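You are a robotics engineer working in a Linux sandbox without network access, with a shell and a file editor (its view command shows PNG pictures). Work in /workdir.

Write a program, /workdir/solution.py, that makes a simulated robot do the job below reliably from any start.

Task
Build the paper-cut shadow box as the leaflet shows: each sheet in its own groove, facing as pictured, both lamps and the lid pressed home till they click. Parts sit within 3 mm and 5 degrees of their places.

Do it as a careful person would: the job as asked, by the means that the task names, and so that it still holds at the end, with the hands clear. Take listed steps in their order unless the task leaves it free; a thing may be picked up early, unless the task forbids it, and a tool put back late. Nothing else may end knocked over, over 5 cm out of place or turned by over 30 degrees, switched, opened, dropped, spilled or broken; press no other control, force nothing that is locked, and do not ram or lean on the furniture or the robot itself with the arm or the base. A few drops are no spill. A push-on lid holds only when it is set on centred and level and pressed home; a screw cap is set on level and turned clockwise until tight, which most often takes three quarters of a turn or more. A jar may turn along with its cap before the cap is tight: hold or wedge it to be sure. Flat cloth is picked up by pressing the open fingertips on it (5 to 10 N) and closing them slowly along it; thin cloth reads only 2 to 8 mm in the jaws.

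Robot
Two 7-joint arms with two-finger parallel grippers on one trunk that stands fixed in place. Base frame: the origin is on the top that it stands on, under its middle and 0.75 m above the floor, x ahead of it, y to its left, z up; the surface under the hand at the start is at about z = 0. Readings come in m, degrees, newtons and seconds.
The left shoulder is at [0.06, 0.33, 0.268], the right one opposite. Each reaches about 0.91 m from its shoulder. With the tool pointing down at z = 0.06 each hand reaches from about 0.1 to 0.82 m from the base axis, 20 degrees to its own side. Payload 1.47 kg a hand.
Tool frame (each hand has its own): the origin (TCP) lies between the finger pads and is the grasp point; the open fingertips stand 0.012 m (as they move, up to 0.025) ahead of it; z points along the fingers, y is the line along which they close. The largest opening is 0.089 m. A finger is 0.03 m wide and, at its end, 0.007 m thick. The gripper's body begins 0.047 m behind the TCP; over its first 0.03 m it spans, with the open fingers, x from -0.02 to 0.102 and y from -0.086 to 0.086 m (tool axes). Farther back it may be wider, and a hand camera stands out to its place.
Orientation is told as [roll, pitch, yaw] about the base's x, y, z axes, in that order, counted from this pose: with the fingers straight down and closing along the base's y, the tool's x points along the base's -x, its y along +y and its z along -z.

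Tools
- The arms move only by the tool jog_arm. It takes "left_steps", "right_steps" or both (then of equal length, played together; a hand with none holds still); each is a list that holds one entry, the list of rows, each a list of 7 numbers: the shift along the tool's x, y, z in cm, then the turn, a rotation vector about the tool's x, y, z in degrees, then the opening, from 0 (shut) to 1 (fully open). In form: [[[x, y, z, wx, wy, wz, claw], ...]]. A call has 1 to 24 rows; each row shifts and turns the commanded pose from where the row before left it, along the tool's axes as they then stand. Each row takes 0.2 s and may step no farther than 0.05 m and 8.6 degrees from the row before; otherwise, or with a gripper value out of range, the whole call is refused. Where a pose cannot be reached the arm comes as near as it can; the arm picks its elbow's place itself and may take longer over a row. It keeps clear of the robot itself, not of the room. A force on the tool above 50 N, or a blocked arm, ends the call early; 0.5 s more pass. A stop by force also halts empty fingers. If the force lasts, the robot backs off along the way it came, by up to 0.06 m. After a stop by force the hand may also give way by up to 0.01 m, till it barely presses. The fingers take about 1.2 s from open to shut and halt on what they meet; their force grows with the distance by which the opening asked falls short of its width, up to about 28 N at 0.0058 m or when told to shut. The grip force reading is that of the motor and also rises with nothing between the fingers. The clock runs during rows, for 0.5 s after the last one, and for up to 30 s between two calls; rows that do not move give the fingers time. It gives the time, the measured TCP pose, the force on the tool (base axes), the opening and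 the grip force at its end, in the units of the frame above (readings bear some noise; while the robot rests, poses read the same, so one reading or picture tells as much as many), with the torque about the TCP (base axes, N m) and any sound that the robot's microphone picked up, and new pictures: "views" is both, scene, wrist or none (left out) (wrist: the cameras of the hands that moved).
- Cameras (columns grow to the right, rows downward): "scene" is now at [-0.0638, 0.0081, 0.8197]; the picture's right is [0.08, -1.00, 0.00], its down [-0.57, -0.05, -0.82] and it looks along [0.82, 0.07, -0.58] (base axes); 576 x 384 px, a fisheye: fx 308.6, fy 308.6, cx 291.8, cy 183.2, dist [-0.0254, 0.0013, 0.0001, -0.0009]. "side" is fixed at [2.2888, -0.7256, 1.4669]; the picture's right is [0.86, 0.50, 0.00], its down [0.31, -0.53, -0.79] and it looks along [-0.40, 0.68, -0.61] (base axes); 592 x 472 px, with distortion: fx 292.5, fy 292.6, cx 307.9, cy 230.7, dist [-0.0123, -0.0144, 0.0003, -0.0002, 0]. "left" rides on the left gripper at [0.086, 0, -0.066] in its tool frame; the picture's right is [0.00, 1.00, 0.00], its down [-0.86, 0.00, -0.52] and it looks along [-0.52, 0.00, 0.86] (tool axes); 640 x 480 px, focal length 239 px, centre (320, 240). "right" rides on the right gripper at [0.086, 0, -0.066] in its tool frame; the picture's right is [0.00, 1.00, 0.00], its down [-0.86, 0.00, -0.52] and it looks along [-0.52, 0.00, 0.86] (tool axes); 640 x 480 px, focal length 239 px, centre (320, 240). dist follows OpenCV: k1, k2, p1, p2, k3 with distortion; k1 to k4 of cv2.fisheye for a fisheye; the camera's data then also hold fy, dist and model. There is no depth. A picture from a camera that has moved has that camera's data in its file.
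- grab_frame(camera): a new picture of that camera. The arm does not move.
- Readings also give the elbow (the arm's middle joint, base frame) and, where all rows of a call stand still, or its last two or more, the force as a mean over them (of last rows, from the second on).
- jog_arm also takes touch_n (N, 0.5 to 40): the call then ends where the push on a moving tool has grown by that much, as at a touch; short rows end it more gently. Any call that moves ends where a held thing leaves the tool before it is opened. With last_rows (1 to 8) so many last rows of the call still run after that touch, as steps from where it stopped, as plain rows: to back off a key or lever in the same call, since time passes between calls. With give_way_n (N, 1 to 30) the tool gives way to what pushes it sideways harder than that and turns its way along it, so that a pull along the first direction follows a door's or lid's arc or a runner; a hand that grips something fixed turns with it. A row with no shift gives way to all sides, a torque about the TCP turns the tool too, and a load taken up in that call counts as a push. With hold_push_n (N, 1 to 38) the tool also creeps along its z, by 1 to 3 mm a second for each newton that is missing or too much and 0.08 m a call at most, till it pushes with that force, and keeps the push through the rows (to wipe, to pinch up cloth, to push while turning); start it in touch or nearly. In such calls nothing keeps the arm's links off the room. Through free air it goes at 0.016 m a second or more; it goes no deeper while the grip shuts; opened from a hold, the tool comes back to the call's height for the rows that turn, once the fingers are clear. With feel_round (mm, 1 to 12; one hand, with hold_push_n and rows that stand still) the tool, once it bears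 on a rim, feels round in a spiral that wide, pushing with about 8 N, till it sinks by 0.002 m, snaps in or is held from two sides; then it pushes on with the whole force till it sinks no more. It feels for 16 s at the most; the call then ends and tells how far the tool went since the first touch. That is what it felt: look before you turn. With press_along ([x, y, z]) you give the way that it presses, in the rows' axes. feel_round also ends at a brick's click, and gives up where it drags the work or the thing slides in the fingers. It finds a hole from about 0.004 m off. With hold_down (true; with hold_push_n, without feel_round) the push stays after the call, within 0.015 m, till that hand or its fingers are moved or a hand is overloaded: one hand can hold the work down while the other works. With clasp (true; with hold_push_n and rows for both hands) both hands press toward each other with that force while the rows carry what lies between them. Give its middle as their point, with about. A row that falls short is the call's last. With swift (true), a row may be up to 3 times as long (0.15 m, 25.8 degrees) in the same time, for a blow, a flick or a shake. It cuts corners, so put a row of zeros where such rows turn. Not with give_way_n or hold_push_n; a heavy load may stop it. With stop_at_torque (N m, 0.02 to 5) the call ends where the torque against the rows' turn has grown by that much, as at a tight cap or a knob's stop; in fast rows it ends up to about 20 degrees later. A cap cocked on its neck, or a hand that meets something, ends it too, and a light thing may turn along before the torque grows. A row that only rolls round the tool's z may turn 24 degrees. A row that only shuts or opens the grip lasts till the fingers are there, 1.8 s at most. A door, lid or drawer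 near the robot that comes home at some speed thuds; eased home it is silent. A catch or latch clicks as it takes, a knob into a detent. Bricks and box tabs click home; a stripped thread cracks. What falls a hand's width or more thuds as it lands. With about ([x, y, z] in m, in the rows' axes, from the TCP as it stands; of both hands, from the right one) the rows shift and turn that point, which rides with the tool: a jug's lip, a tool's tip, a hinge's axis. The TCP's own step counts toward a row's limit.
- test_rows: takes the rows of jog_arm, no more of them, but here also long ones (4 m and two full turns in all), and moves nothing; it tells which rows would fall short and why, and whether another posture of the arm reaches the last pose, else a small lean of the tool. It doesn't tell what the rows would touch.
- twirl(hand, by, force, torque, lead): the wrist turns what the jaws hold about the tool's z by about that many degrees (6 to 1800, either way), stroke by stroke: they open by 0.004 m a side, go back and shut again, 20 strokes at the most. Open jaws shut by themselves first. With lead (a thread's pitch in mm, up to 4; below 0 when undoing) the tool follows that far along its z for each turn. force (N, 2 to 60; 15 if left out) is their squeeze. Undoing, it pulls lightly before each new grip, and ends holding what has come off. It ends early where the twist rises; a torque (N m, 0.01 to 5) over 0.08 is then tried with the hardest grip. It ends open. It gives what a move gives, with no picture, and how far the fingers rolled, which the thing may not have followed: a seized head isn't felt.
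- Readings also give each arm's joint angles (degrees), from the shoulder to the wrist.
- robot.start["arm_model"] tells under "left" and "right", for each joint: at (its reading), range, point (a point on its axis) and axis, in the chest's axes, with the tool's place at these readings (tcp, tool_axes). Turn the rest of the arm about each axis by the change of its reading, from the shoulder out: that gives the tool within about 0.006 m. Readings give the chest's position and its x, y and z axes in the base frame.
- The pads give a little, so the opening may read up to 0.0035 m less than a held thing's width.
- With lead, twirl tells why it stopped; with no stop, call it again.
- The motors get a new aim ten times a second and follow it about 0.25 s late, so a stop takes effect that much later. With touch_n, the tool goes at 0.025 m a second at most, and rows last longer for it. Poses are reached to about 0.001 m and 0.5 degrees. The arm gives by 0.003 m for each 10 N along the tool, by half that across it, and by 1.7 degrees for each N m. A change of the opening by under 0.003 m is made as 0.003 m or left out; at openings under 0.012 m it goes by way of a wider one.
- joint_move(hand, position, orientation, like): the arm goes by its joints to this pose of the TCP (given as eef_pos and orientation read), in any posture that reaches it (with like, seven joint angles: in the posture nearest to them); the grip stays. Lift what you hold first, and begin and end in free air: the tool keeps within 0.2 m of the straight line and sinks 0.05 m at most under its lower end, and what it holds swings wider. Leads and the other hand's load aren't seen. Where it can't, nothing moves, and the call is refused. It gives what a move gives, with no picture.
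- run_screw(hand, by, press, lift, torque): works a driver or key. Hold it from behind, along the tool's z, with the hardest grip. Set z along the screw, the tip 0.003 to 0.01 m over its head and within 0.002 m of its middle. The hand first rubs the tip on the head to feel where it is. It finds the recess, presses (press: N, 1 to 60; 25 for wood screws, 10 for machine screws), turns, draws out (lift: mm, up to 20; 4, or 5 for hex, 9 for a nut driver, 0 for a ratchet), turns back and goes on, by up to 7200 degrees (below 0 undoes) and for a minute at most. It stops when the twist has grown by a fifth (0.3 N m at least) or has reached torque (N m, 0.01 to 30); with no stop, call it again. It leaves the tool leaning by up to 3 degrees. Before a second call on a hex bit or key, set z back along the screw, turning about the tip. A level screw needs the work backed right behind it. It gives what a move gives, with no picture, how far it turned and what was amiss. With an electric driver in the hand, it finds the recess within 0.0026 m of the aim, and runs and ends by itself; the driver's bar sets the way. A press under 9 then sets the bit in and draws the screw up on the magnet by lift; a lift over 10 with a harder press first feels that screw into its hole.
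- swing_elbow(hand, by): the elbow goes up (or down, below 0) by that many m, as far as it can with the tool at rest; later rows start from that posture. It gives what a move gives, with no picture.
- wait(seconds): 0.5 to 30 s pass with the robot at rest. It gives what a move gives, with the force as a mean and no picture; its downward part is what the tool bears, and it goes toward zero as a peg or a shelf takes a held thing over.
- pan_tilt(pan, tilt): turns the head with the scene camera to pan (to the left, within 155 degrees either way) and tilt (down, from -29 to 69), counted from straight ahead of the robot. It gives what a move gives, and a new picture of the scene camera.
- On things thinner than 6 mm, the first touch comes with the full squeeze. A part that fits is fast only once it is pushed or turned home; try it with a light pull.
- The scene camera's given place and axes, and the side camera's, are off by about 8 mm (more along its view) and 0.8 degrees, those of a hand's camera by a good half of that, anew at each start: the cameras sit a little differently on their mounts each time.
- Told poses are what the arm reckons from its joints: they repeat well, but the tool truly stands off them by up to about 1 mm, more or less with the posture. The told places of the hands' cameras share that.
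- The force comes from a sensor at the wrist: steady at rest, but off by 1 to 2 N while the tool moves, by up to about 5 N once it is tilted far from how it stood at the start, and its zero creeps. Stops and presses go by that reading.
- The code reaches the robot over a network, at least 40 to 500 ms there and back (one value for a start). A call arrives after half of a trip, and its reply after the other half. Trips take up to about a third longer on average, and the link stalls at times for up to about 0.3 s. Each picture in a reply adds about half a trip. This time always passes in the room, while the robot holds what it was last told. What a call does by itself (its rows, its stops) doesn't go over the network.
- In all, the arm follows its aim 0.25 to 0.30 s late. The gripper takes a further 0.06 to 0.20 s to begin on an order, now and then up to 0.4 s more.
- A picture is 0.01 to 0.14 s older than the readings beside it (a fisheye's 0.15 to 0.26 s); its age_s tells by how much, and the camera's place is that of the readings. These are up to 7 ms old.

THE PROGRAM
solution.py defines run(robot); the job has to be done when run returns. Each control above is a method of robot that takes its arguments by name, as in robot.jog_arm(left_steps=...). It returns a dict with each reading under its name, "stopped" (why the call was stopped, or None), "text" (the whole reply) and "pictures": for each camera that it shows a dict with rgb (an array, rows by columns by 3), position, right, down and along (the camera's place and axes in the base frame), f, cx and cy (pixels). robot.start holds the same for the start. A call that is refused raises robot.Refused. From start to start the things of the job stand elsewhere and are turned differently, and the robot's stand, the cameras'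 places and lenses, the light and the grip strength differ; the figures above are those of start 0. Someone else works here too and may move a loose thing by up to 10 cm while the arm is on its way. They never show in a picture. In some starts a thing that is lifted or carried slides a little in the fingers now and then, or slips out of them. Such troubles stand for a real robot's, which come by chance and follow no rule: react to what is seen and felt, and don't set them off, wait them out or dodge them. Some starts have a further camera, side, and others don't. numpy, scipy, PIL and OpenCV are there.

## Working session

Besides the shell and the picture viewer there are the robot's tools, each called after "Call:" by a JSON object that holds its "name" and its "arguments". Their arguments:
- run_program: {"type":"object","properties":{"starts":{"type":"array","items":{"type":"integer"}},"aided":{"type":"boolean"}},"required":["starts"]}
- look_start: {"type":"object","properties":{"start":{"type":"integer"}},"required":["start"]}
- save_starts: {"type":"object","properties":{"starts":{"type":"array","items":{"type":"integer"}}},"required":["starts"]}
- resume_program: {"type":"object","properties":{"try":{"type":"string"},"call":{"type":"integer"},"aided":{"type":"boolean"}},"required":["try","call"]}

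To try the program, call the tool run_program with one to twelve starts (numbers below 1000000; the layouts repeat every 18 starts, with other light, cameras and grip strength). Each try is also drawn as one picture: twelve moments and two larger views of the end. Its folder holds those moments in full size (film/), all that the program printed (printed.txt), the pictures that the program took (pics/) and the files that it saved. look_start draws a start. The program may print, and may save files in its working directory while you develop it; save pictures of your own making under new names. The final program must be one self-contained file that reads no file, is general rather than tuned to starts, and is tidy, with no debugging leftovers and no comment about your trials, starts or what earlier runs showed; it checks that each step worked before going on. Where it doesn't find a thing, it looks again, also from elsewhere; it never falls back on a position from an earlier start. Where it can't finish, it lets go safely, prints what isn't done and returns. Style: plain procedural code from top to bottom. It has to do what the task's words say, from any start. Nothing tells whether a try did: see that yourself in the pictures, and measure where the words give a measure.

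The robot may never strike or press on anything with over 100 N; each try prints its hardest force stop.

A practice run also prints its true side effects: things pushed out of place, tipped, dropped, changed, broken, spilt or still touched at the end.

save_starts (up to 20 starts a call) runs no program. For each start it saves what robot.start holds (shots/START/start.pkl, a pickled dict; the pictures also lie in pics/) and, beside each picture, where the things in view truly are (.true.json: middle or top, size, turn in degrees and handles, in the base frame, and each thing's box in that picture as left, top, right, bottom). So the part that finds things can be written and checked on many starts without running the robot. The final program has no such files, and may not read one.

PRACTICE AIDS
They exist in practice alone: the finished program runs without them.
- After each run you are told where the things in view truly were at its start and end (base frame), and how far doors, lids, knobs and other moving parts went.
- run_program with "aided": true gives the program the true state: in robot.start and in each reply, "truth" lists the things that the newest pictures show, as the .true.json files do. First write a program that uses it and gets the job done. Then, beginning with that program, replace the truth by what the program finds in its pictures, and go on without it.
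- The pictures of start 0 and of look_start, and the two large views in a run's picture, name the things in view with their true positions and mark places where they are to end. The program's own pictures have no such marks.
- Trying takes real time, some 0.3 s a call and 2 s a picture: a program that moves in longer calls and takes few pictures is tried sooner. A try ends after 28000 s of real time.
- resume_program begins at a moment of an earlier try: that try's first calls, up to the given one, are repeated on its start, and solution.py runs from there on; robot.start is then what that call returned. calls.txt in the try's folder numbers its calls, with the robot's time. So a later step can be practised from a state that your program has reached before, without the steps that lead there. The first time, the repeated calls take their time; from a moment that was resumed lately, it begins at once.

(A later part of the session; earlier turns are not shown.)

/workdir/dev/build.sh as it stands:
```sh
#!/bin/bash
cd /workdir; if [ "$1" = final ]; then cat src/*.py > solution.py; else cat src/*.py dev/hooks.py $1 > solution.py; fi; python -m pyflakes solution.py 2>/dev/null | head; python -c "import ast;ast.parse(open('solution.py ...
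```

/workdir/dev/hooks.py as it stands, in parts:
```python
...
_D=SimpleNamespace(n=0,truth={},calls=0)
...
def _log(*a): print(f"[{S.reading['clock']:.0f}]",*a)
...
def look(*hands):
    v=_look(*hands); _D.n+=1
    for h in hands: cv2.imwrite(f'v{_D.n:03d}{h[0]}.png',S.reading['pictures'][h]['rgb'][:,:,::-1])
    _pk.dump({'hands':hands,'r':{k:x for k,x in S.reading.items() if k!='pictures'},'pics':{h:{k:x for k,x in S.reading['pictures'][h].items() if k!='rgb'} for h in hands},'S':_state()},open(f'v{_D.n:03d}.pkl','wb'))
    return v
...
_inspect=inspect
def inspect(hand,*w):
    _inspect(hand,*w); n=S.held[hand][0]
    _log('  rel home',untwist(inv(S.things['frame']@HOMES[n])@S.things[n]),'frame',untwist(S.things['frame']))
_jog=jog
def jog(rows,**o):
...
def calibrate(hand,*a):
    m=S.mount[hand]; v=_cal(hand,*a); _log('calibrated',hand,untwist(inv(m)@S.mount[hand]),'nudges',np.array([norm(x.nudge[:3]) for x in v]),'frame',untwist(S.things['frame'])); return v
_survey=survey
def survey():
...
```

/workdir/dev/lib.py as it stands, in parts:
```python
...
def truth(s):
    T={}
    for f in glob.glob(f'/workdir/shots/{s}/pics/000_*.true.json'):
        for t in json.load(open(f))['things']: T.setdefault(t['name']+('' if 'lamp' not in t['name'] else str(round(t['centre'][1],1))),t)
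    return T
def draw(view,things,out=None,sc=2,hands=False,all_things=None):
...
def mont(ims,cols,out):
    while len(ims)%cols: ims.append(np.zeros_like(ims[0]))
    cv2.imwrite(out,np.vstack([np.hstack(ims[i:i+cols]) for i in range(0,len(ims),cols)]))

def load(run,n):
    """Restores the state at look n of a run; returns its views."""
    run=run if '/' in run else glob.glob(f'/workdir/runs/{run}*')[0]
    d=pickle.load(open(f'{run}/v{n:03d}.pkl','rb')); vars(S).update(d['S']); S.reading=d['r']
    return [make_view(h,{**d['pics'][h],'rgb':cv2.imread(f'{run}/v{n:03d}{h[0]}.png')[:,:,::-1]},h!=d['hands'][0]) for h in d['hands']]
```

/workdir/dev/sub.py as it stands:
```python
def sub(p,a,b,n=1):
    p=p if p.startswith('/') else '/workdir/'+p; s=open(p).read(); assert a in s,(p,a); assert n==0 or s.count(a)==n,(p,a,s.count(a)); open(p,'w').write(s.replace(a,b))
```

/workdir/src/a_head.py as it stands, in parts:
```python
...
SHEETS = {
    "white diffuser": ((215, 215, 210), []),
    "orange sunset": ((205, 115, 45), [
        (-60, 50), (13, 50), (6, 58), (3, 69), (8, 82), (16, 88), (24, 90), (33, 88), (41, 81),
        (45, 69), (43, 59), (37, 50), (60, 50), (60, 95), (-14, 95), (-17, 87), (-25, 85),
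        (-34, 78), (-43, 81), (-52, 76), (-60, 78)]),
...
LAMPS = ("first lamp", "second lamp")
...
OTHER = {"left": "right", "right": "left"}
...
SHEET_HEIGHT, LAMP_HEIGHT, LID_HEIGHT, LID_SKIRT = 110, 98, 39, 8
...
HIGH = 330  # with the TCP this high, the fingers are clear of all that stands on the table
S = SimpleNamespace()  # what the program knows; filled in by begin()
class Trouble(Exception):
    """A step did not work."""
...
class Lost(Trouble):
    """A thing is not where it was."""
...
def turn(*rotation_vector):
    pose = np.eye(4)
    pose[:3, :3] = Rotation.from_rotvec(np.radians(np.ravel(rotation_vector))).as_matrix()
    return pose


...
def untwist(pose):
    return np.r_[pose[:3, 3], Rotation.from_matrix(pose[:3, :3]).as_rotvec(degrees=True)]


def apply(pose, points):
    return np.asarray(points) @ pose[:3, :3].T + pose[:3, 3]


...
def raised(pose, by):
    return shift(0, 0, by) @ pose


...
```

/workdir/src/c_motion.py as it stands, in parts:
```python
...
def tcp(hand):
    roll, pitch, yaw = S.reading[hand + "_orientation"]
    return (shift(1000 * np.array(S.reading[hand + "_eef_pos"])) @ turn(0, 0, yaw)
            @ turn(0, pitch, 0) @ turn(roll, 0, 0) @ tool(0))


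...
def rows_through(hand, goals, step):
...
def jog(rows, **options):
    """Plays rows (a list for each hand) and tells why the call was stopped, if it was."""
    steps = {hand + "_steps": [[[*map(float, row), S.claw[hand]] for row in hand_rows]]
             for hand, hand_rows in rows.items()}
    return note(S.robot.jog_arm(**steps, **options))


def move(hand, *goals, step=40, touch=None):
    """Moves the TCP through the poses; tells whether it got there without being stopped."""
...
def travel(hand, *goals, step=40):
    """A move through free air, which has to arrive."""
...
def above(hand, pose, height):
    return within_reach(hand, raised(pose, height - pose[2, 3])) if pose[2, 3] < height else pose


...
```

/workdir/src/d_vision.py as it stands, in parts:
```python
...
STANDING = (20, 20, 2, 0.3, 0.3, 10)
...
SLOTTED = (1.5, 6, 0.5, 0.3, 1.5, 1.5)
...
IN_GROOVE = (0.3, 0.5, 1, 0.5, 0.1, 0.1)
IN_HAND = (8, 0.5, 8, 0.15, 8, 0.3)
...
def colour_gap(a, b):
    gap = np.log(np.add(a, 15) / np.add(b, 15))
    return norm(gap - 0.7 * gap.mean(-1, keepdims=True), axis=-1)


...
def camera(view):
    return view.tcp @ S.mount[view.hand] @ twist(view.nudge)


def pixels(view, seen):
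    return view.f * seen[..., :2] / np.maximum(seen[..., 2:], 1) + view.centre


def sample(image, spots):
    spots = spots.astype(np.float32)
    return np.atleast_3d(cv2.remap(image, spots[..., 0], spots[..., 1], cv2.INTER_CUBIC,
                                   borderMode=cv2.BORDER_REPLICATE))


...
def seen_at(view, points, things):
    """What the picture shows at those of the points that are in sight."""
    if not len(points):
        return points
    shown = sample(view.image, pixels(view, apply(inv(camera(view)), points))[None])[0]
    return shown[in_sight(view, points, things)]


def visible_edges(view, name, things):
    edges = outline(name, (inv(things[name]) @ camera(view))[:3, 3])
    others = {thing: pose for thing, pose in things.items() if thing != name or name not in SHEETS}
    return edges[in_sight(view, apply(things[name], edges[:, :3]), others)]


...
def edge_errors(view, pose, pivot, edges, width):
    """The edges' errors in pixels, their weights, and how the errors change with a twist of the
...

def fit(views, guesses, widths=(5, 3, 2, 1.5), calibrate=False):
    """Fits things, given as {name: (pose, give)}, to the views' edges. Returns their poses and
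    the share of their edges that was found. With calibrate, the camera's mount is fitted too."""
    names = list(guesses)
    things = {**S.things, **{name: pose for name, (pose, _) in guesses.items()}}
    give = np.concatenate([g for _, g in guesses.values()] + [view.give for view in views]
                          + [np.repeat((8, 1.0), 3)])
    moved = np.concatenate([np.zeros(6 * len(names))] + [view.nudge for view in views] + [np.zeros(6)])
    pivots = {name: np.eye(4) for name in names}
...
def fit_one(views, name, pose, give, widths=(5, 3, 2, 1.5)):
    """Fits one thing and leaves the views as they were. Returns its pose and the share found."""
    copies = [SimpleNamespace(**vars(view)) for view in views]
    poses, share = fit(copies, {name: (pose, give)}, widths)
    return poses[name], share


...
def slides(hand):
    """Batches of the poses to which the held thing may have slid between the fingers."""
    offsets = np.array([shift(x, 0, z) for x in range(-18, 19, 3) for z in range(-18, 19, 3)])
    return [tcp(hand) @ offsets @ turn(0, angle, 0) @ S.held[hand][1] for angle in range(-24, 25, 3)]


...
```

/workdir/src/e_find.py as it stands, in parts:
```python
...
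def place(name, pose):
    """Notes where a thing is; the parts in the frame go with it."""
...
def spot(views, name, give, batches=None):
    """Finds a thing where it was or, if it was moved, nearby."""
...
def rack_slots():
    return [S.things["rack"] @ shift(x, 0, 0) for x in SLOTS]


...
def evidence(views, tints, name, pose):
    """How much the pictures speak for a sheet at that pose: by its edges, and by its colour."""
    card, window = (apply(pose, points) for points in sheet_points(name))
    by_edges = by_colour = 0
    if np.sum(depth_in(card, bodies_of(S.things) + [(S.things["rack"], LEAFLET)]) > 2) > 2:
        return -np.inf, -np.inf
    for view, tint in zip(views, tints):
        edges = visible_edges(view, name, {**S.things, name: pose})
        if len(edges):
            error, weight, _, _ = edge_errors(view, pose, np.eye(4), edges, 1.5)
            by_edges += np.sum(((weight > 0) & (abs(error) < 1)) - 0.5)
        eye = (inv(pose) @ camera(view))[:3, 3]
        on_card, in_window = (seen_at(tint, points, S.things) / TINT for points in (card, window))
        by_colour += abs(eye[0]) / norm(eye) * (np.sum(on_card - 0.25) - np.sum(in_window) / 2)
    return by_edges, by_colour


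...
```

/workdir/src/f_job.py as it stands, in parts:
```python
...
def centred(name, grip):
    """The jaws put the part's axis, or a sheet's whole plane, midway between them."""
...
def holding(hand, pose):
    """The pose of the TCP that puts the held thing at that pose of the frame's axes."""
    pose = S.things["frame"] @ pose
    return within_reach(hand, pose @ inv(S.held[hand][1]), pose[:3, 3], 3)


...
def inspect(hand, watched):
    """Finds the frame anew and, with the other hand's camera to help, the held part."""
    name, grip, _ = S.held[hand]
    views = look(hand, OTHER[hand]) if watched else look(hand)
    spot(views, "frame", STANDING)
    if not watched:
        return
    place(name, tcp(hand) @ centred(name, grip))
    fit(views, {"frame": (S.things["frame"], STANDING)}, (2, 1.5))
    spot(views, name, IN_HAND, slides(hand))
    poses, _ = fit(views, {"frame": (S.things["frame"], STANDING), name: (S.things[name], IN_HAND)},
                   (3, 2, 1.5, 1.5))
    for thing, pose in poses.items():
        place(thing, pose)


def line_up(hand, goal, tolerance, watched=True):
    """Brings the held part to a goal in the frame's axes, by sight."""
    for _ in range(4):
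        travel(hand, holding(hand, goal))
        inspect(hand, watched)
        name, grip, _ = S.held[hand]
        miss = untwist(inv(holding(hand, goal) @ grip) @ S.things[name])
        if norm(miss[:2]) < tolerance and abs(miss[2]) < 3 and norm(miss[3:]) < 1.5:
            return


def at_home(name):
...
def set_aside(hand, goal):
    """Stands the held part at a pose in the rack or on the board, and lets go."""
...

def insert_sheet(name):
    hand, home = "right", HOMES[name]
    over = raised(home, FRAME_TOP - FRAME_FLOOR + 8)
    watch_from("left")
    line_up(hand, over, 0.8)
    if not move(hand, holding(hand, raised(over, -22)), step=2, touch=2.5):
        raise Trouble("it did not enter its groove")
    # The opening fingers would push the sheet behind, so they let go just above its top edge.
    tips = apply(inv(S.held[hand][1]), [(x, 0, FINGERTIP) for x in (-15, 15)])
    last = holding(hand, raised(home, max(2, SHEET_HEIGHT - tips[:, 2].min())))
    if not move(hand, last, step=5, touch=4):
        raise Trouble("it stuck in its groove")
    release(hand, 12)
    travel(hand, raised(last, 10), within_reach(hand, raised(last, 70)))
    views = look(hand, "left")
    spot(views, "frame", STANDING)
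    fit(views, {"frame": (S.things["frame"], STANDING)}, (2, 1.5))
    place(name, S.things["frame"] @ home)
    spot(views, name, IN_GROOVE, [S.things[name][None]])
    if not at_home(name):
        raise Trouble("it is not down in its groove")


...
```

```bash
cd /workdir; cat dev/lib.py; cat > dev/t18.py <<'EOF'
from lib import *
import time
D=pickle.load(open('/tmp/cols.pkl','rb'))
true=[0,3,5,1,6,2,4]
for s,(run,ns,_) in D.items():
    load(run,ns[-1]+2); st={k:getattr(S,k) for k in ('things','mount')}
    views=[load(run,n)[0] for n in ns[::-1]]; vars(S).update(st)
    S.things={k:v for k,v in S.things.items() if k in ('frame','rack')}
    S.things['filled rack']=S.things['rack']
    slots=rack_slots(); t=time.time()
    sh=np.array([[[fit_one(views,n,sl@turn(0,0,y),SLOTTED,(2,1.5))[1] for y in (0,180)] for sl in slots] for n in SHEETS])
    border=[(0,y,SHEET_HEIGHT-5) for y in range(-60,61,5)]
    colours=[np.median(np.vstack([seen_at(v,apply(slot,border),{'frame':S.things['frame']}) for v in views]),0) for slot in slots]
    gaps=np.array([[colour_gap(seen,known)**2 for seen in colours] for known,_ in SHEETS.values()])
    cost=gaps-sh.max(2)
    a=linear_sum_assignment(cost)[1]
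    m=min((cost[i,a[j]]+cost[j,a[i]]-cost[i,a[i]]-cost[j,a[j]],i,j) for i in range(7) for j in range(i))
    print(s,list(a)==true,round(m[0],2),m[1:],'share',np.array([sh[i,true[i],0] for i in range(7)]).round(2),'facing',np.array([sh[i,true[i],0]-sh[i,true[i],1] for i in range(7)]).round(2),round(time.time()-t,1))
EOF
dev/build.sh; cd dev; python t18.py
```

```text
import sys,json,pickle,glob,time,os,cv2,numpy as np
np.set_printoptions(precision=2,suppress=True,linewidth=200)
src=''.join(open(f).read() for f in sorted(glob.glob('/workdir/src/*.py')))
exec(compile(src,'main','exec'),globals())
def fake(s):
    st=pickle.load(open(f'/workdir/shots/{s}/start.pkl','rb')); begin(SimpleNamespace(start=st)); return st
def xview(f,hand,other=False):
    d=pickle.load(open(f,'rb')); S.reading=d['r']; return make_view(hand,d['pic'],other)
def truth(s):
    T={}
    for f in glob.glob(f'/workdir/shots/{s}/pics/000_*.true.json'):
        for t in json.load(open(f))['things']: T.setdefault(t['name']+('' if 'lamp' not in t['name'] else str(round(t['centre'][1],1))),t)
    return T
def draw(view,things,out=None,sc=2,hands=False,all_things=None):
    im=cv2.resize(np.clip(view.image,0,255).astype('u1')[:,:,::-1],None,fx=sc,fy=sc,interpolation=cv2.INTER_CUBIC).copy()
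    T={**S.things,**things}
    for name in things:
        e=visible_edges(view,name,T)
        if not len(e): continue
        err,w,_,_=edge_errors(view,T[name],np.eye(4),e,1.5); uv=pixels(view,apply(inv(camera(view))@T[name],e[:,:3]))
        for a,b,c in zip(uv,err,w): cv2.circle(im,tuple(int(u) for u in (a+.5)*sc),1,(0,255,0) if abs(b)<1 and c>0 else (0,0,255),-1)
    if hands:
        g=np.stack(np.meshgrid(np.arange(0,640,4),np.arange(0,480,4)),-1).reshape(-1,2); P=apply(camera(view),np.c_[(g-view.centre)/view.f,np.ones(len(g))]*600)
        for a in g[hidden(camera(view)[:3,3],P,view.hands)]: cv2.circle(im,tuple(int(u) for u in (a+.5)*sc),1,(255,200,0),-1)
    if out: cv2.imwrite(out,im)
    return im
def mont(ims,cols,out):
    while len(ims)%cols: ims.append(np.zeros_like(ims[0]))
    cv2.imwrite(out,np.vstack([np.hstack(ims[i:i+cols]) for i in range(0,len(ims),cols)]))

def load(run,n):
    """Restores the state at look n of a run; returns its views."""
    run=run if '/' in run else glob.glob(f'/workdir/runs/{run}*')[0]
    d=pickle.load(open(f'{run}/v{n:03d}.pkl','rb')); vars(S).update(d['S']); S.reading=d['r']
    return [make_view(h,{**d['pics'][h],'rgb':cv2.imread(f'{run}/v{n:03d}{h[0]}.png')[:,:,::-1]},h!=d['hands'][0]) for h in d['hands']]
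1564 solution.py
1 True 0.23 (6, 1) share [0.83 0.75 0.83 0.88 0.91 0.84 0.84] facing [ 0.    0.06  0.   -0.    0.    0.03  0.  ] 1.2
11 True 0.24 (6, 1) share [0.86 0.75 0.82 0.88 0.93 0.86 0.82] facing [ 0.    0.06  0.   -0.   -0.01  0.02  0.  ] 1.2
12 True 0.19 (6, 1) share [0.79 0.64 0.63 0.79 0.91 0.79 0.78] facing [ 0.    0.05  0.   -0.    0.    0.02  0.  ] 1.2
15 True 0.23 (6, 1) share [0.85 0.75 0.86 0.87 0.91 0.85 0.82] facing [ 0.    0.06 -0.   -0.   -0.    0.03  0.  ] 1.2
16 True 0.14 (6, 1) share [0.82 0.71 0.81 0.89 0.95 0.87 0.84] facing [ 0.    0.02  0.01 -0.   -0.    0.03  0.  ] 1.2
17 True 0.2 (6, 1) share [0.88 0.78 0.83 0.88 0.92 0.85 0.8 ] facing [ 0.    0.1   0.   -0.01  0.    0.02  0.  ] 1.2
25 True 0.2 (6, 1) share [0.86 0.7  0.74 0.87 0.91 0.8  0.78] facing [ 0.    0.07  0.   -0.01  0.   -0.    0.  ] 1.2
45 True 0.21 (6, 1) share [0.81 0.77 0.85 0.89 0.91 0.86 0.82] facing [ 0.    0.05  0.   -0.01  0.02  0.03  0.  ] 1.3
7 True 0.15 (6, 1) share [0.87 0.76 0.84 0.89 0.93 0.85 0.83] facing [ 0.    0.01  0.   -0.01  0.01  0.02  0.  ] 1.3
14 True 0.23 (6, 1) share [0.78 0.75 0.71 0.85 0.92 0.81 0.82] facing [ 0.    0.07  0.   -0.01  0.    0.02  0.  ] 1.2
2 True 0.17 (6, 1) share [0.84 0.72 0.78 0.88 0.95 0.83 0.79] facing [ 0.    0.05  0.   -0.01 -0.    0.03  0.  ] 1.2
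3 True 0.2 (6, 1) share [0.87 0.79 0.85 0.9  0.92 0.85 0.8 ] facing [ 0.    0.08  0.   -0.01  0.    0.02  0.  ] 1.3
35 True 0.2 (6, 1) share [0.87 0.79 0.85 0.9  0.92 0.85 0.8 ] facing [ 0.    0.08  0.   -0.01  0.    0.02  0.  ] 1.2
63 True 0.08 (6, 1) share [0.82 0.71 0.8  0.85 0.91 0.83 0.78] facing [ 0.    0.03  0.   -0.    0.    0.02  0.  ] 1.2
0 True 0.23 (6, 1) share [0.86 0.7  0.78 0.89 0.95 0.83 0.82] facing [ 0.    0.06  0.   -0.01 -0.    0.    0.  ] 1.3
10 True 0.18 (6, 1) share [0.78 0.65 0.75 0.81 0.92 0.8  0.77] facing [ 0.    0.04  0.   -0.01 -0.    0.01  0.  ] 1.2
4 True 0.24 (6, 1) share [0.79 0.72 0.75 0.83 0.89 0.82 0.77] facing [ 0.    0.07 -0.   -0.01 -0.01  0.03  0.  ] 1.2
6 True 0.22 (6, 1) share [0.79 0.69 0.69 0.84 0.92 0.79 0.75] facing [ 0.   0.1  0.  -0.  -0.   0.   0. ] 1.2
8 True 0.15 (6, 1) share [0.84 0.73 0.89 0.9  0.91 0.87 0.82] facing [ 0.    0.02  0.   -0.    0.02  0.02  0.  ] 1.3
18 True 0.2 (6, 1) share [0.86 0.74 0.82 0.88 0.92 0.83 0.84] facing [ 0.    0.03  0.   -0.   -0.    0.    0.  ] 1.2
19 True 0.26 (6, 1) share [0.88 0.72 0.8  0.88 0.93 0.84 0.85] facing [ 0.    0.06  0.   -0.01 -0.    0.01  0.  ] 1.2
21 True 0.14 (6, 1) share [0.85 0.73 0.82 0.88 0.91 0.86 0.83] facing [ 0.    0.06 -0.   -0.01 -0.    0.02  0.  ] 1.2
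22 True 0.19 (6, 1) share [0.81 0.71 0.83 0.88 0.9  0.85 0.85] facing [ 0.    0.04  0.   -0.    0.01  0.04  0.  ] 1.2
26 True 0.16 (6, 1) share [0.86 0.75 0.85 0.9  0.91 0.85 0.82] facing [ 0.    0.05  0.   -0.01  0.01  0.03  0.  ] 1.2
28 True 0.22 (6, 1) share [0.82 0.75 0.86 0.88 0.93 0.85 0.83] facing [ 0.    0.06 -0.   -0.01  0.01  0.03  0.  ] 1.2
31 True 0.19 (6, 1) share [0.87 0.74 0.83 0.9  0.93 0.86 0.81] facing [ 0.    0.04 -0.   -0.01  0.01  0.02  0.  ] 1.3
24 True 0.19 (6, 1) share [0.85 0.75 0.81 0.9  0.93 0.86 0.83] facing [ 0.    0.05  0.   -0.01 -0.    0.03  0.  ] 1.3
23 True 0.25 (6, 1) share [0.85 0.71 0.71 0.84 0.93 0.79 0.78] facing [ 0.    0.09 -0.   -0.    0.01 -0.    0.  ] 1.2
5 True 0.13 (6, 1) share [0.87 0.71 0.75 0.87 0.9  0.82 0.74] facing [ 0.    0.05  0.   -0.01 -0.01  0.01  0.  ] 1.2
```

```bash
cd /workdir; cat > dev/t19.py <<'EOF'
from lib import *
R={}
for run in sorted(glob.glob('/workdir/runs/02[4-9]*'))+sorted(glob.glob('/workdir/runs/01[89]*')):
    for f in sorted(glob.glob(run+'/v*.pkl')):
        n=int(f[-7:-4]); d=pickle.load(open(f,'rb'))
        if d['hands']!=('right','left') or 'right' not in d['S']['held']: continue
        name=d['S']['held']['right'][0]
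        if (run,name) in R: continue
        views=load(run,n)
        try:
            spot(views,'frame',STANDING); place(name,tcp('right')@centred(name,S.held['right'][1]))
            fit(views,{'frame':(S.things['frame'],STANDING)},(2,1.5)); spot(views,name,IN_HAND,slides('right'))
        except Lost: print('lost',run,n); continue
        p=S.things.pop(name); T=dict(S.things); S.held={}
        for o in SHEETS: S.things.pop(o,None) if o not in S.done else None
        R[run,name]={(o,y):fit_one(views[1:],o,p@turn(0,0,y),IN_GROOVE,(2,1.5))[1] for o in SHEETS for y in (0,180)}
for name in SHEETS:
    rs=[r for (run,n),r in R.items() if n==name]
    own=np.array([r[name,0] for r in rs]); fl=own-np.array([r[name,180] for r in rs])
    ot=own-np.array([max(v for k,v in r.items() if k[0]!=name and k[0]!='white diffuser') for r in rs])
    print(name,len(rs),'own',np.percentile(own,[0,10,50]),'flip',np.percentile(fl,[0,10,50]),'other',np.percentile(ot,[0,10,50]))
EOF
cd dev; python t19.py; python - <<'EOF'
from lib import *
for s in range(18):
    T=truth(s)
    print(s,[ (k.split()[0],round(v['yaw'])) for k,v in T.items() if 'sheet' in k or 'frame' in k or 'pane' in k])
EOF
```

```text
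white diffuser 33 own [0.77 0.81 0.85] flip [0. 0. 0.] other [0.24 0.26 0.32]
orange sunset 32 own [0.81 0.83 0.89] flip [0.16 0.19 0.21] other [0.1  0.11 0.17]
purple mountain 29 own [0.87 0.89 0.92] flip [0.11 0.13 0.15] other [0.15 0.18 0.21]
green hill 27 own [0.87 0.88 0.92] flip [0.07 0.08 0.1 ] other [0.09 0.1  0.12]
blue boat 26 own [0.85 0.86 0.89] flip [0.05 0.07 0.09] other [0.03 0.04 0.06]
black fir 26 own [0.85 0.86 0.89] flip [0.12 0.12 0.14] other [0.01 0.01 0.04]
gold pane 24 own [0.85 0.86 0.89] flip [0. 0. 0.] other [0.15 0.22 0.25]
0 [('grooved', 93), ('gold-edged', 93)]
1 [('grooved', 93), ('gold-edged', 93)]
2 [('grooved', 93), ('gold-edged', 93)]
3 [('grooved', 93), ('gold-edged', 93)]
4 [('grooved', 93), ('gold-edged', 93)]
5 [('grooved', 102), ('gold-edged', 93)]
6 [('grooved', 93), ('gold-edged', 93)]
7 [('grooved', 93), ('gold-edged', 93)]
8 [('grooved', 93), ('gold-edged', 93)]
9 [('grooved', 93), ('gold-edged', 93)]
10 [('grooved', 93), ('gold-edged', 93)]
11 [('grooved', 93), ('gold-edged', 93)]
12 [('grooved', 93), ('gold-edged', 93)]
13 [('grooved', 93), ('gold-edged', 93)]
14 [('grooved', 93), ('gold-edged', 93)]
15 [('grooved', 93), ('gold-edged', 93)]
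16 [('grooved', 93), ('gold-edged', 93)]
17 [('grooved', 93), ('gold-edged', 93)]
```

```bash
cd /workdir; ls shots | tr '\n' ' '; ls shots/3/pics; python - <<'EOF'
import json
d=json.load(open('/workdir/shots/3/pics/000_scene.true.json'))
print(d.keys())
for t in d['things']: print(t)
EOF
cd dev; python - <<'EOF'
from lib import *
ims=[]
for run in ['024_start18','024_start19','024_start21','024_start22','024_start26','024_start28','024_start31','018_start7','018_start11','018_start15','018_start16','018_start17']:
    best=None
    for n in range(1,16):
        try: vs=load('/workdir/runs/'+run,n)
        except Exception: continue
        v=vs[0]; d=pickle.load(open(f'/workdir/runs/{run}/v016.pkl','rb'))['S']; S.mount=d['mount']; R=d['things']['rack']
        # rectify the plane of the leaflet
        g=np.stack(np.meshgrid(np.linspace(560,-80,640),np.linspace(0,1,300)),-1)
        P=np.stack([-192-130*g[...,1][::-1],g[...,0],-12+290*g[...,1][::-1]],-1)
        seen=apply(inv(camera(v))@R,P.reshape(-1,3)); px=pixels(v,seen)
        ok=((seen[:,2]>20)&(abs(px-v.centre)<v.centre).all(1)&(px[:,1]<380)).mean()
        if best is None or ok>best[0]: best=ok,sample(v.image,px.reshape(300,640,2))
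    ims.append(np.clip(best[1],0,255).astype('u1')[:,::-1,::-1].copy())
mont(ims,3,'/workdir/view/a.png')
EOF
```

```text
0 1 10 11 12 13 14 15 16 17 18 19 2 20 21 22 23 24 25 26 27 28 29 3 30 31 32 33 34 35 4 41 5 59 6 7 8 9 000_left.json
000_left.png
000_left.true.json
000_right.json
000_right.png
000_right.true.json
000_scene.json
000_scene.png
000_scene.true.json
000_side.json
000_side.png
000_side.true.json
dict_keys(['time_s', 'things'])
{'name': 'grooved frame', 'centre': [0.56, 0.051, 0.074], 'size': [0.17, 0.14, 0.124], 'yaw': 93.0, 'tilt': 0, 'foot_top_z': [0.012, 0.136], 'box': [168, 41, 245, 117]}
{'name': 'gold-edged pane', 'centre': [0.609, -0.187, 0.067], 'size': [0.144, 0.003, 0.11], 'yaw': 93.0, 'tilt': 0, 'foot_top_z': [0.012, 0.122], 'box': [255, 32, 301, 65]}
{'name': 'black fir cutout', 'centre': [0.519, -0.192, 0.067], 'size': [0.144, 0.003, 0.11], 'yaw': 93.0, 'tilt': 0, 'foot_top_z': [0.012, 0.122], 'box': [264, 51, 313, 86]}
{'name': 'blue boat cutout', 'centre': [0.699, -0.182, 0.067], 'size': [0.144, 0.003, 0.11], 'yaw': 93.0, 'tilt': 0, 'foot_top_z': [0.012, 0.122], 'box': [247, 17, 291, 51]}
{'name': 'green hill cutout', 'centre': [0.474, -0.195, 0.067], 'size': [0.144, 0.003, 0.11], 'yaw': 93.0, 'tilt': 0, 'foot_top_z': [0.012, 0.122], 'box': [269, 61, 318, 91]}
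{'name': 'purple mountain cutout', 'centre': [0.654, -0.184, 0.067], 'size': [0.144, 0.003, 0.11], 'yaw': 93.0, 'tilt': 0, 'foot_top_z': [0.012, 0.122], 'box': [251, 25, 296, 58]}
{'name': 'orange sunset cutout', 'centre': [0.564, -0.19, 0.067], 'size': [0.144, 0.003, 0.11], 'yaw': 93.0, 'tilt': 0, 'foot_top_z': [0.012, 0.122], 'box': [259, 41, 306, 73]}
{'name': 'white diffuser', 'centre': [0.429, -0.197, 0.067], 'size': [0.144, 0.003, 0.11], 'yaw': 93.0, 'tilt': 0, 'foot_top_z': [0.012, 0.122], 'box': [274, 72, 325, 108]}
{'name': 'battery lamp', 'centre': [0.429, 0.233, 0.061], 'size': [0.022, 0.022, 0.098], 'yaw': 93.0, 'tilt': 0, 'foot_top_z': [0.012, 0.11], 'box': [146, 120, 165, 142]}
{'name': 'battery lamp', 'centre': [0.424, 0.323, 0.061], 'size': [0.022, 0.022, 0.098], 'yaw': 93.0, 'tilt': 0, 'foot_top_z': [0.012, 0.11], 'box': [118, 131, 138, 153]}
{'name': 'oak lid', 'centre': [0.596, 0.288, 0.031], 'size': [0.182, 0.152, 0.039], 'yaw': 93.0, 'tilt': 0, 'foot_top_z': [0.012, 0.051], 'box': [116, 75, 174, 132]}
{'name': 'tied bouquet', 'centre': [0.087, -0.622, 0.221], 'size': [0.383, 0.288, 0.432], 'yaw': 90.0, 'tilt': 0, 'foot_top_z': [0.005, 0.437], 'box': [435, 76, 561, 178]}
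{'name': 'glass jar', 'centre': [0.103, -0.615, 0.079], 'size': [0.097, 0.095, 0.158], 'yaw': 90.0, 'tilt': 0, 'foot_top_z': [0.0, 0.158], 'box': [455, 157, 488, 176]}
{'name': 'leaflet', 'centre': [0.208, -0.023, 0.133], 'size': [0.42, 0.193, 0.265], 'yaw': 102.0, 'tilt': 0, 'foot_top_z': [0.0, 0.265], 'box': [161, 110, 356, 254]}
{'name': 'shadow box board', 'centre': [0.55, 0.05, 0.021], 'size': [0.7, 0.33, 0.041], 'yaw': 93.0, 'tilt': 0, 'foot_top_z': [0.0, 0.042], 'box': [109, 33, 337, 175]}
{'name': 'red t-shirt', 'centre': [0.581, -0.719, 0.032], 'corners': [[0.48, -0.68, 0.002], [0.658, -0.814, 0.004], [0.685, -0.764, 0.004], [0.527, -0.604, 0.008]], 'top_z': 0.111, 'own_corners': [[0.66, -0.71, 0.001], [0.589, -0.722, 0.001], [0.526, -0.623, 0.001], [0.64, -0.792, 0.001]], 'lies_open': 0.2, 'neck': [0.496, -0.701, 0.005], 'box': [390, 18, 445, 70]}
```

View /workdir/view/a.png

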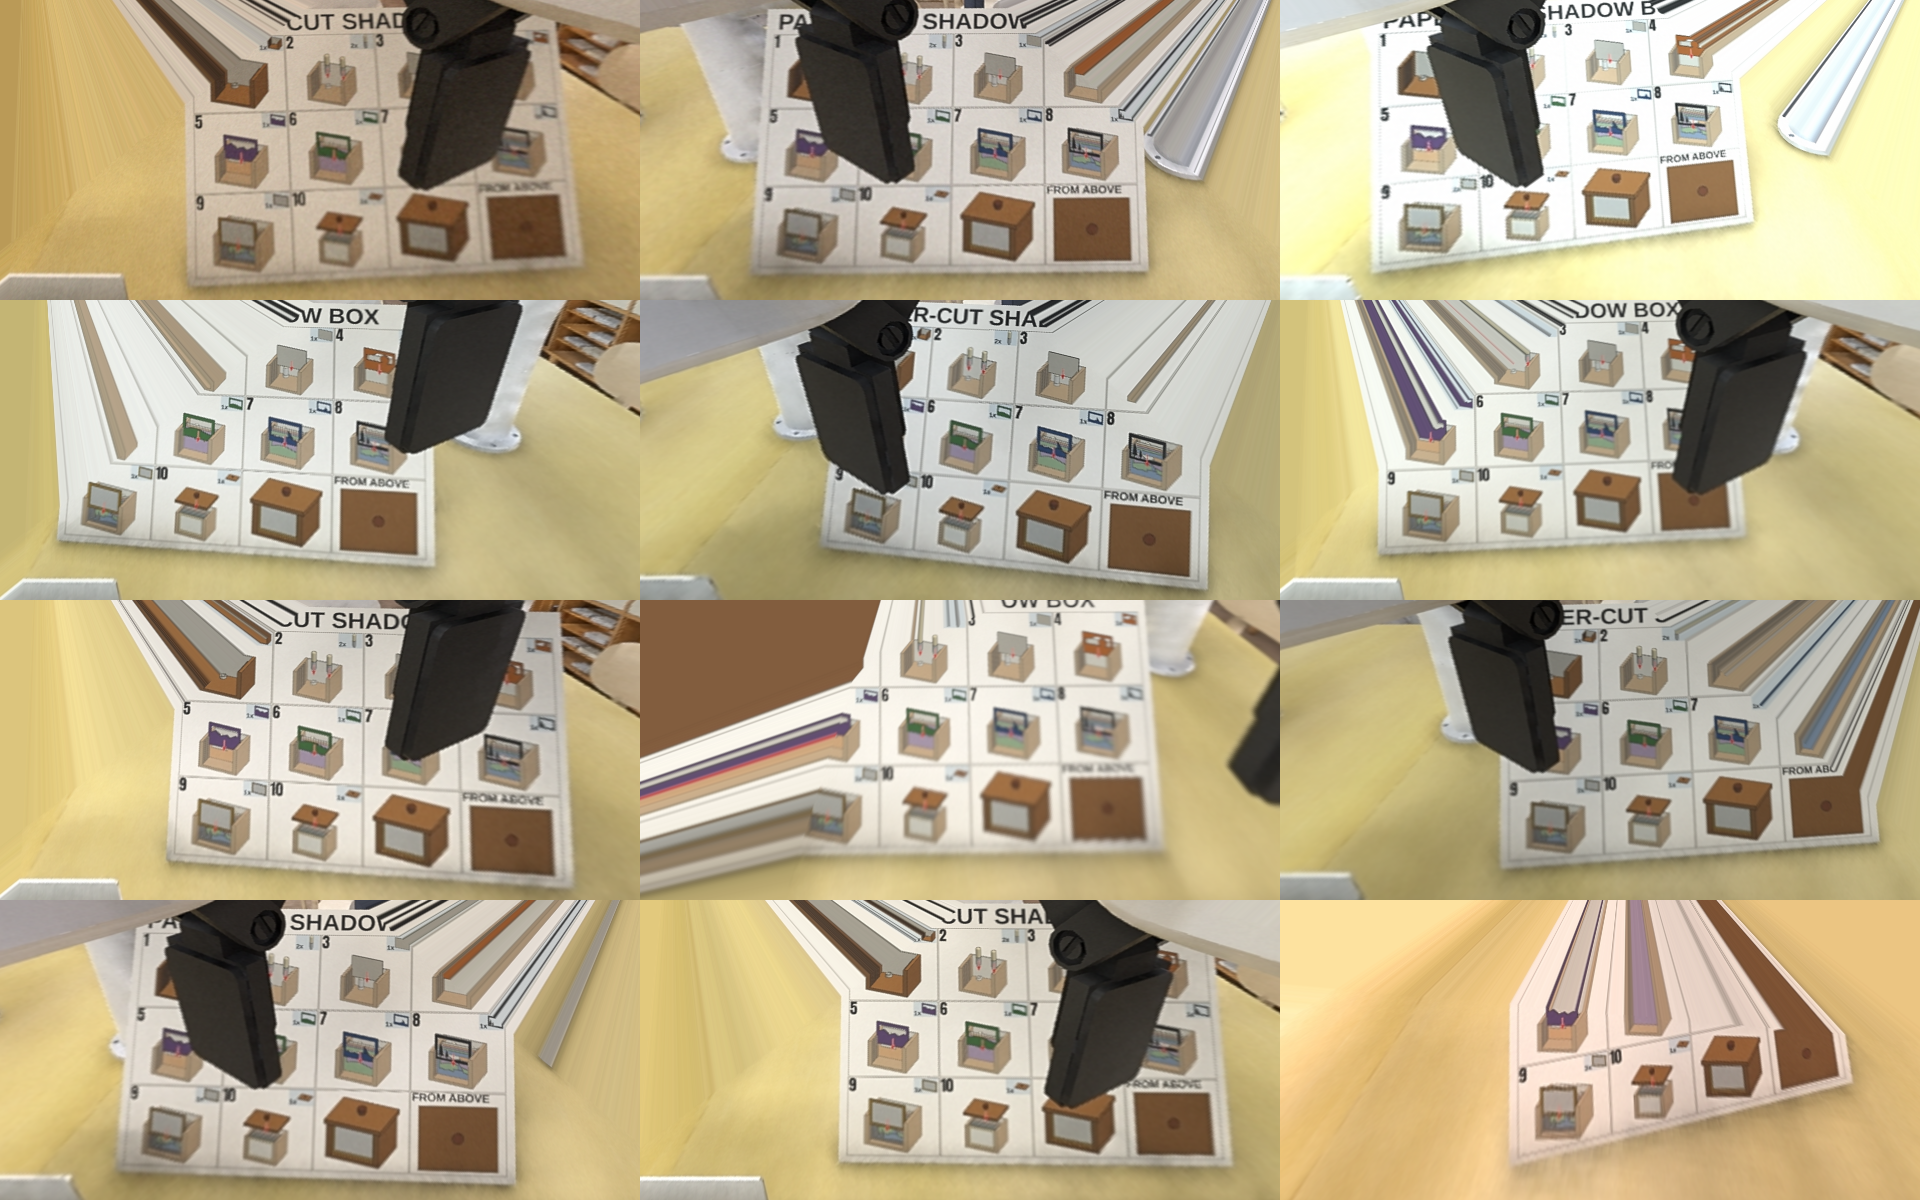

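```bash
cd /workdir; cat dev/sub.py; python - <<'EOF'
import sys; sys.path.insert(0,'dev')
from sub import sub
J='src/f_job.py'
sub(J,'''    """Finds the frame anew and, with the other hand's camera to help, the held part."""
    name, grip, _ = S.held[hand]
    views = look(hand, OTHER[hand]) if watched else look(hand)
    spot(views, "frame", STANDING)
    if not watched:
        return
''','''    """Finds the frame anew and, with the other hand's camera to help, the held part."""
    name, grip, _ = S.held[hand]
    views = look(hand, OTHER[hand]) if watched else look(hand)
    spot(views, "frame", STANDING)
    if not watched:
        return views
''')
sub(J,'''    for thing, pose in poses.items():
        place(thing, pose)
''','''    for thing, pose in poses.items():
        place(thing, pose)
    return views
''')
sub(J,'''    """Brings the held part to a goal in the frame's axes, by sight."""
    for _ in range(4):
        travel(hand, holding(hand, goal))
        inspect(hand, watched)
''','''    """Brings the held part to a goal in the frame's axes, by sight. Returns the last views."""
    for _ in range(4):
        travel(hand, holding(hand, goal))
        views = inspect(hand, watched)
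''')
sub(J,'''norm(miss[3:]) < 1.5:
            return
''','''norm(miss[3:]) < 1.5:
            break
    return views
''')
sub(J,'''def insert_sheet(name):''','''def check_window(view, name):
    """Puts the held sheet back if its window shows that it is another one, or faces away."""
    pose, shares = S.things[name], {}
    things = {thing: S.things[thing] for thing in ["frame"] + S.done}
    for other, yaw in [(other, yaw) for other in SHEETS if other not in S.done for yaw in (0, 180)]:
        shares[other, yaw] = np.mean(edges_found(view, other, {**things, other: pose @ turn(0, 0, yaw)}))
    other, yaw = max(shares, key=shares.get)
    if shares[other, yaw] > shares[name, 0] + 0.04:
        set_aside("right", S.stores[name])
        S.things[name], S.things[other] = S.things[other], S.things[name] @ turn(0, 0, yaw)
        S.stores[name] = S.things[name]
        raise Trouble("the window of the sheet in the hand was not as pictured")


def insert_sheet(name):''')
sub(J,'''    line_up(hand, over, 0.8)
    if not move(hand, holding(hand, raised(over, -22))''','''    check_window(line_up(hand, over, 0.8)[1], name)
    if not move(hand, holding(hand, raised(over, -22))''')
sub('src/d_vision.py','''def fit(views, guesses''','''def edges_found(view, name, things):
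    """For each of a thing's edge samples in sight, whether the picture has an edge there."""
    edges = visible_edges(view, name, things)
    if not len(edges):
        return np.zeros(0, bool)
    error, weight, _, _ = edge_errors(view, things[name], np.eye(4), edges, 1.5)
    return (weight > 0) & (abs(error) < 1)


def fit(views, guesses''')
sub('src/e_find.py','''        edges = visible_edges(view, name, {**S.things, name: pose})
        if len(edges):
            error, weight, _, _ = edge_errors(view, pose, np.eye(4), edges, 1.5)
            by_edges += np.sum(((weight > 0) & (abs(error) < 1)) - 0.5)
''','''        by_edges += np.sum(edges_found(view, name, {**S.things, name: pose}) - 0.5)
''')
sub('dev/hooks.py','''    _inspect(hand,*w); n=S.held[hand][0]''','''    v=_inspect(hand,*w); n=S.held[hand][0]''')
sub('dev/hooks.py',''''frame',untwist(S.things['frame']))
_jog''',''''frame',untwist(S.things['frame'])); return v
_jog''')
EOF
cat > dev/t19.py <<'EOF'
from lib import *
R={}
for run in sorted(glob.glob('/workdir/runs/02[0-9]*'))+sorted(glob.glob('/workdir/runs/01[89]*')):
    for f in sorted(glob.glob(run+'/v*.pkl')):
        n=int(f[-7:-4]); d=pickle.load(open(f,'rb'))
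        if d['hands']!=('right','left') or 'right' not in d['S']['held']: continue
        name=d['S']['held']['right'][0]
        views=load(run,n); look=lambda *h: views
        try: inspect('right',True)
        except Lost: print('lost',run,n); continue
        p=S.things[name]; T={t:S.things[t] for t in ['frame']+S.done}
        R[run,n,name]={(o,y):np.mean(edges_found(views[1],o,{**T,o:p@turn(0,0,y)})) for o in SHEETS if o not in S.done for y in (0,180)}
for name in SHEETS:
    rs=[r for (run,_,n),r in R.items() if n==name]
    own=np.array([r[name,0] for r in rs]); fl=own-np.array([r[name,180] for r in rs])
    ot=own-np.array([max([v for k,v in r.items() if k[0]!=name]+[0]) for r in rs])
    print(name,len(rs),'own',np.percentile(own,[0,10,50]),'flip',np.percentile(fl,[0,10,50]),'other',np.percentile(ot,[0,10,50]))
EOF
cd dev; python t19.py
```

```text
def sub(p,a,b,n=1):
    p=p if p.startswith('/') else '/workdir/'+p; s=open(p).read(); assert a in s,(p,a); assert n==0 or s.count(a)==n,(p,a,s.count(a)); open(p,'w').write(s.replace(a,b))Traceback (most recent call last):
  File "/workdir/dev/t19.py", line 9, in <module>
    try: inspect('right',True)
         ~~~~~~~^^^^^^^^^^^^^^
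  File "main", line 1152, in inspect
  File "main", line 528, in look
  File "main", line 423, in jog
AttributeError: 'types.SimpleNamespace' object has no attribute 'robot'
```

```bash
cd /workdir/dev; sed -i 's/^R={}/R={}; import lib/; s/; look=lambda/; lib.look=lambda/' t19.py; python t19.py
```

```text
lost /workdir/runs/020_start0 31
white diffuser 95 own [0.77 0.81 0.86] flip [0. 0. 0.] other [0.25 0.27 0.32]
orange sunset 71 own [0.81 0.83 0.88] flip [0.18 0.19 0.21] other [0.09 0.12 0.17]
purple mountain 67 own [0.83 0.88 0.91] flip [0.1  0.13 0.15] other [0.15 0.17 0.2 ]
green hill 43 own [0.86 0.88 0.92] flip [0.06 0.07 0.1 ] other [0.13 0.15 0.18]
blue boat 68 own [0.62 0.64 0.88] flip [0.01 0.02 0.08] other [-0.02 -0.01  0.16]
black fir 41 own [0.84 0.86 0.89] flip [0.11 0.12 0.14] other [0.09 0.12 0.2 ]
gold pane 43 own [0.76 0.85 0.89] flip [0. 0. 0.] other [0.76 0.85 0.89]
```

```bash
cd /workdir/dev; cat >> t19.py <<'EOF'
for (run,n,name),r in R.items():
    if r[name,0]<.75: print(run,n,name,{(k[0][:3],k[1]):round(v,2) for k,v in r.items()})
EOF
python t19.py | tail -n +9 | cut -c1-220 | sed 's/np.float64//g' | head -20; grep -n "blue" ../runs/020_start0/log.txt | head -30 | cut -c1-170
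```

```text
/workdir/runs/020_start7 34 blue boat {('gre', 0): (0.65), ('gre', 180): (0.65), ('blu', 0): (0.65), ('blu', 180): (0.61), ('bla', 0): (0.57), ('bla', 180): (0.
/workdir/runs/020_start7 35 blue boat {('gre', 0): (0.65), ('gre', 180): (0.66), ('blu', 0): (0.64), ('blu', 180): (0.62), ('bla', 0): (0.56), ('bla', 180): (0.
/workdir/runs/020_start7 36 blue boat {('gre', 0): (0.65), ('gre', 180): (0.62), ('blu', 0): (0.63), ('blu', 180): (0.6), ('bla', 0): (0.54), ('bla', 180): (0.5
/workdir/runs/020_start7 37 blue boat {('gre', 0): (0.65), ('gre', 180): (0.64), ('blu', 0): (0.63), ('blu', 180): (0.61), ('bla', 0): (0.54), ('bla', 180): (0.
/workdir/runs/020_start7 38 blue boat {('gre', 0): (0.66), ('gre', 180): (0.65), ('blu', 0): (0.64), ('blu', 180): (0.62), ('bla', 0): (0.56), ('bla', 180): (0.
/workdir/runs/020_start7 39 blue boat {('gre', 0): (0.67), ('gre', 180): (0.66), ('blu', 0): (0.65), ('blu', 180): (0.63), ('bla', 0): (0.56), ('bla', 180): (0.
/workdir/runs/020_start7 40 blue boat {('gre', 0): (0.64), ('gre', 180): (0.64), ('blu', 0): (0.62), ('blu', 180): (0.61), ('bla', 0): (0.56), ('bla', 180): (0.
/workdir/runs/020_start7 41 blue boat {('gre', 0): (0.63), ('gre', 180): (0.64), ('blu', 0): (0.64), ('blu', 180): (0.62), ('bla', 0): (0.54), ('bla', 180): (0.
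/workdir/runs/020_start7 42 blue boat {('gre', 0): (0.64), ('gre', 180): (0.65), ('blu', 0): (0.63), ('blu', 180): (0.62), ('bla', 0): (0.55), ('bla', 180): (0.
/workdir/runs/020_start7 43 blue boat {('gre', 0): (0.65), ('gre', 180): (0.65), ('blu', 0): (0.65), ('blu', 180): (0.64), ('bla', 0): (0.57), ('bla', 180): (0.
/workdir/runs/020_start7 44 blue boat {('gre', 0): (0.67), ('gre', 180): (0.67), ('blu', 0): (0.66), ('blu', 180): (0.62), ('bla', 0): (0.57), ('bla', 180): (0.
/workdir/runs/020_start7 45 blue boat {('gre', 0): (0.66), ('gre', 180): (0.66), ('blu', 0): (0.65), ('blu', 180): (0.62), ('bla', 0): (0.56), ('bla', 180): (0.
/workdir/runs/020_start7 46 blue boat {('gre', 0): (0.67), ('gre', 180): (0.66), ('blu', 0): (0.65), ('blu', 180): (0.63), ('bla', 0): (0.56), ('bla', 180): (0.
/workdir/runs/020_start7 47 blue boat {('gre', 0): (0.66), ('gre', 180): (0.65), ('blu', 0): (0.65), ('blu', 180): (0.62), ('bla', 0): (0.56), ('bla', 180): (0.
/workdir/runs/020_start7 48 blue boat {('gre', 0): (0.64), ('gre', 180): (0.64), ('blu', 0): (0.64), ('blu', 180): (0.62), ('bla', 0): (0.55), ('bla', 180): (0.
16:[82]    blue boat [ 747.6 -181.1   11.3    0.     0.1    3.2]
```

```bash
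cd /workdir/dev; python - <<'EOF'
from lib import *
import lib
views=load('/workdir/runs/020_start7',34); lib.look=lambda *h: views
inspect('right',True)
mont([draw(v,{'blue boat':S.things['blue boat']},sc=1.4) for v in views],2,'/workdir/view/a.png')
EOF
grep -n "NOTE\|TROUBLE" ../runs/020_start7/log.txt | head -20 | cut -c1-200
```

```text
53:[200] NOTE dropped green hill 8 9 [ 17.9   0.5 131.   -0.2  -0.2   0.2]
54:[225] NOTE [([0.629, -0.05, 0.154], 94.0, 34, [0.067, 0.24])]
65:[258]   TROUBLE in insert_sheet : it did not enter its groove
78:[269]   TROUBLE in insert_sheet : it stuck in its groove
88:[278]   TROUBLE in insert_sheet : it did not enter its groove
95:[285]   TROUBLE in insert_sheet : it did not enter its groove
102:[291]   TROUBLE in insert_sheet : it did not enter its groove
109:[298]   TROUBLE in insert_sheet : it did not enter its groove
116:[304]   TROUBLE in insert_sheet : it did not enter its groove
132:[318]   TROUBLE in insert_sheet : it did not enter its groove
```

View /workdir/view/a.png

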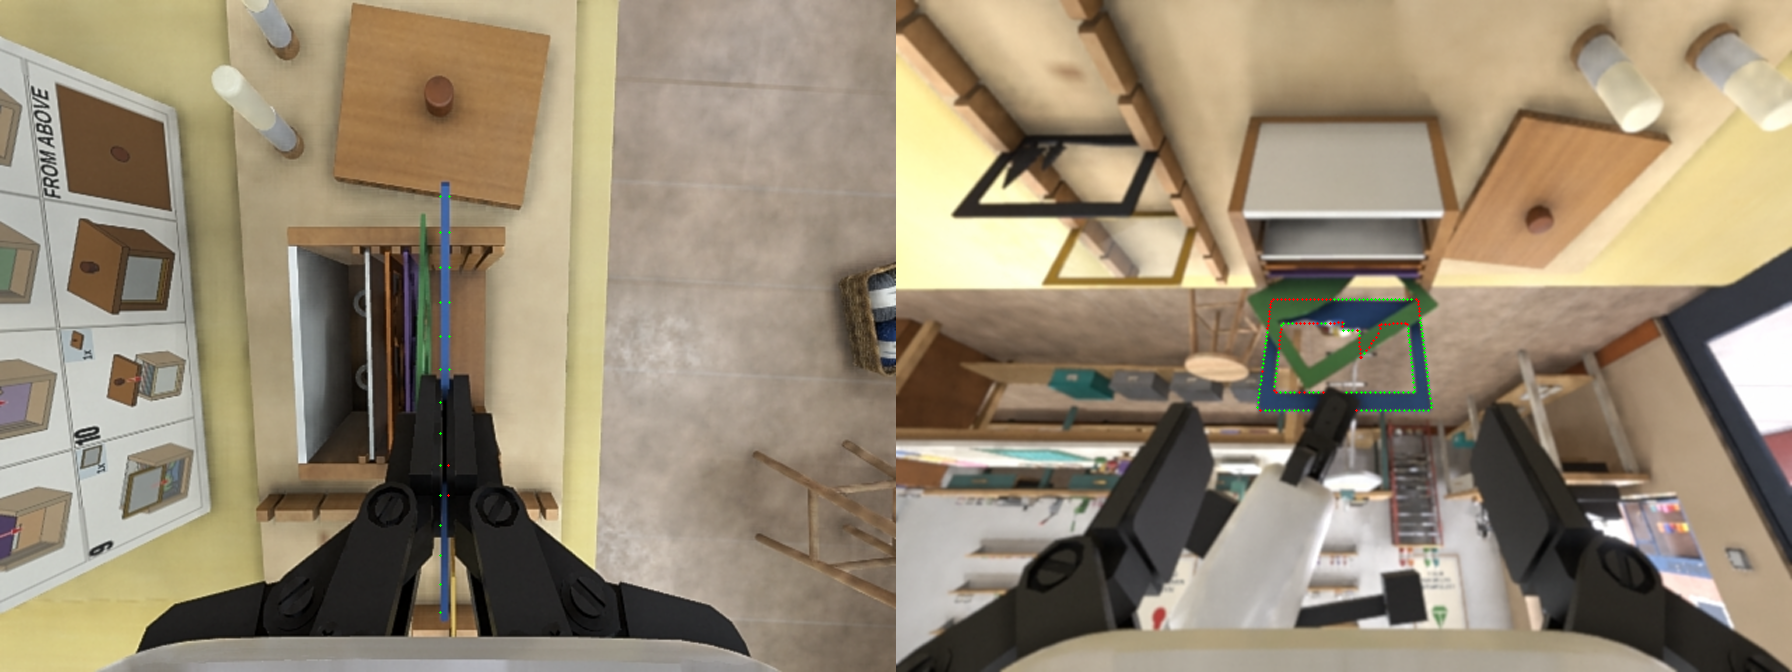

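```bash
cd /workdir; cat > dev/x_mix.py <<'EOF'

_survey3=survey
def survey():
    _survey3(); T=S.things
    T['orange sunset'],T['gold pane']=T['gold pane'],T['orange sunset']
    T['green hill']=T['green hill']@turn(0,0,180); _D.flip=True
_fa3=find_again
def find_again(hand,name):
    _fa3(hand,name)
    if name=='green hill' and _D.flip:
        _D.flip=False; S.things[name]=S.things[name]@turn(0,0,180); _log('NOTE belief flipped')
_go3=go_over
_D.ld=False
def go_over(hand,goal,height=HIGH):
    name=S.held.get(hand,[None])[0]
    if name==LAMPS[1] and not _D.ld and height==300:
        _D.ld=True; rng=np.random.default_rng(int(S.robot.start['pictures']['left']['rgb'].sum()))
        rows=rows_through(hand,[above(hand,S.aim[hand],height),above(hand,goal,height)],40)
        n=int(rng.integers(1,len(rows))); jog({hand:rows[:n]}); S.aim[hand]=tcp(hand); S.things[name]=tcp(hand)@S.held[hand][1]
        _log('NOTE dropped',name,untwist(inv(S.things['frame'])@S.things[name])[:3].round())
        S.claw[hand]=.4; jog({hand:[np.zeros(6)]*3}); del S.held[hand]; raise Lost(name)
    return _go3(hand,goal,height)
EOF
dev/build.sh dev/x_mix.py
```

```text
1608 solution.py
```

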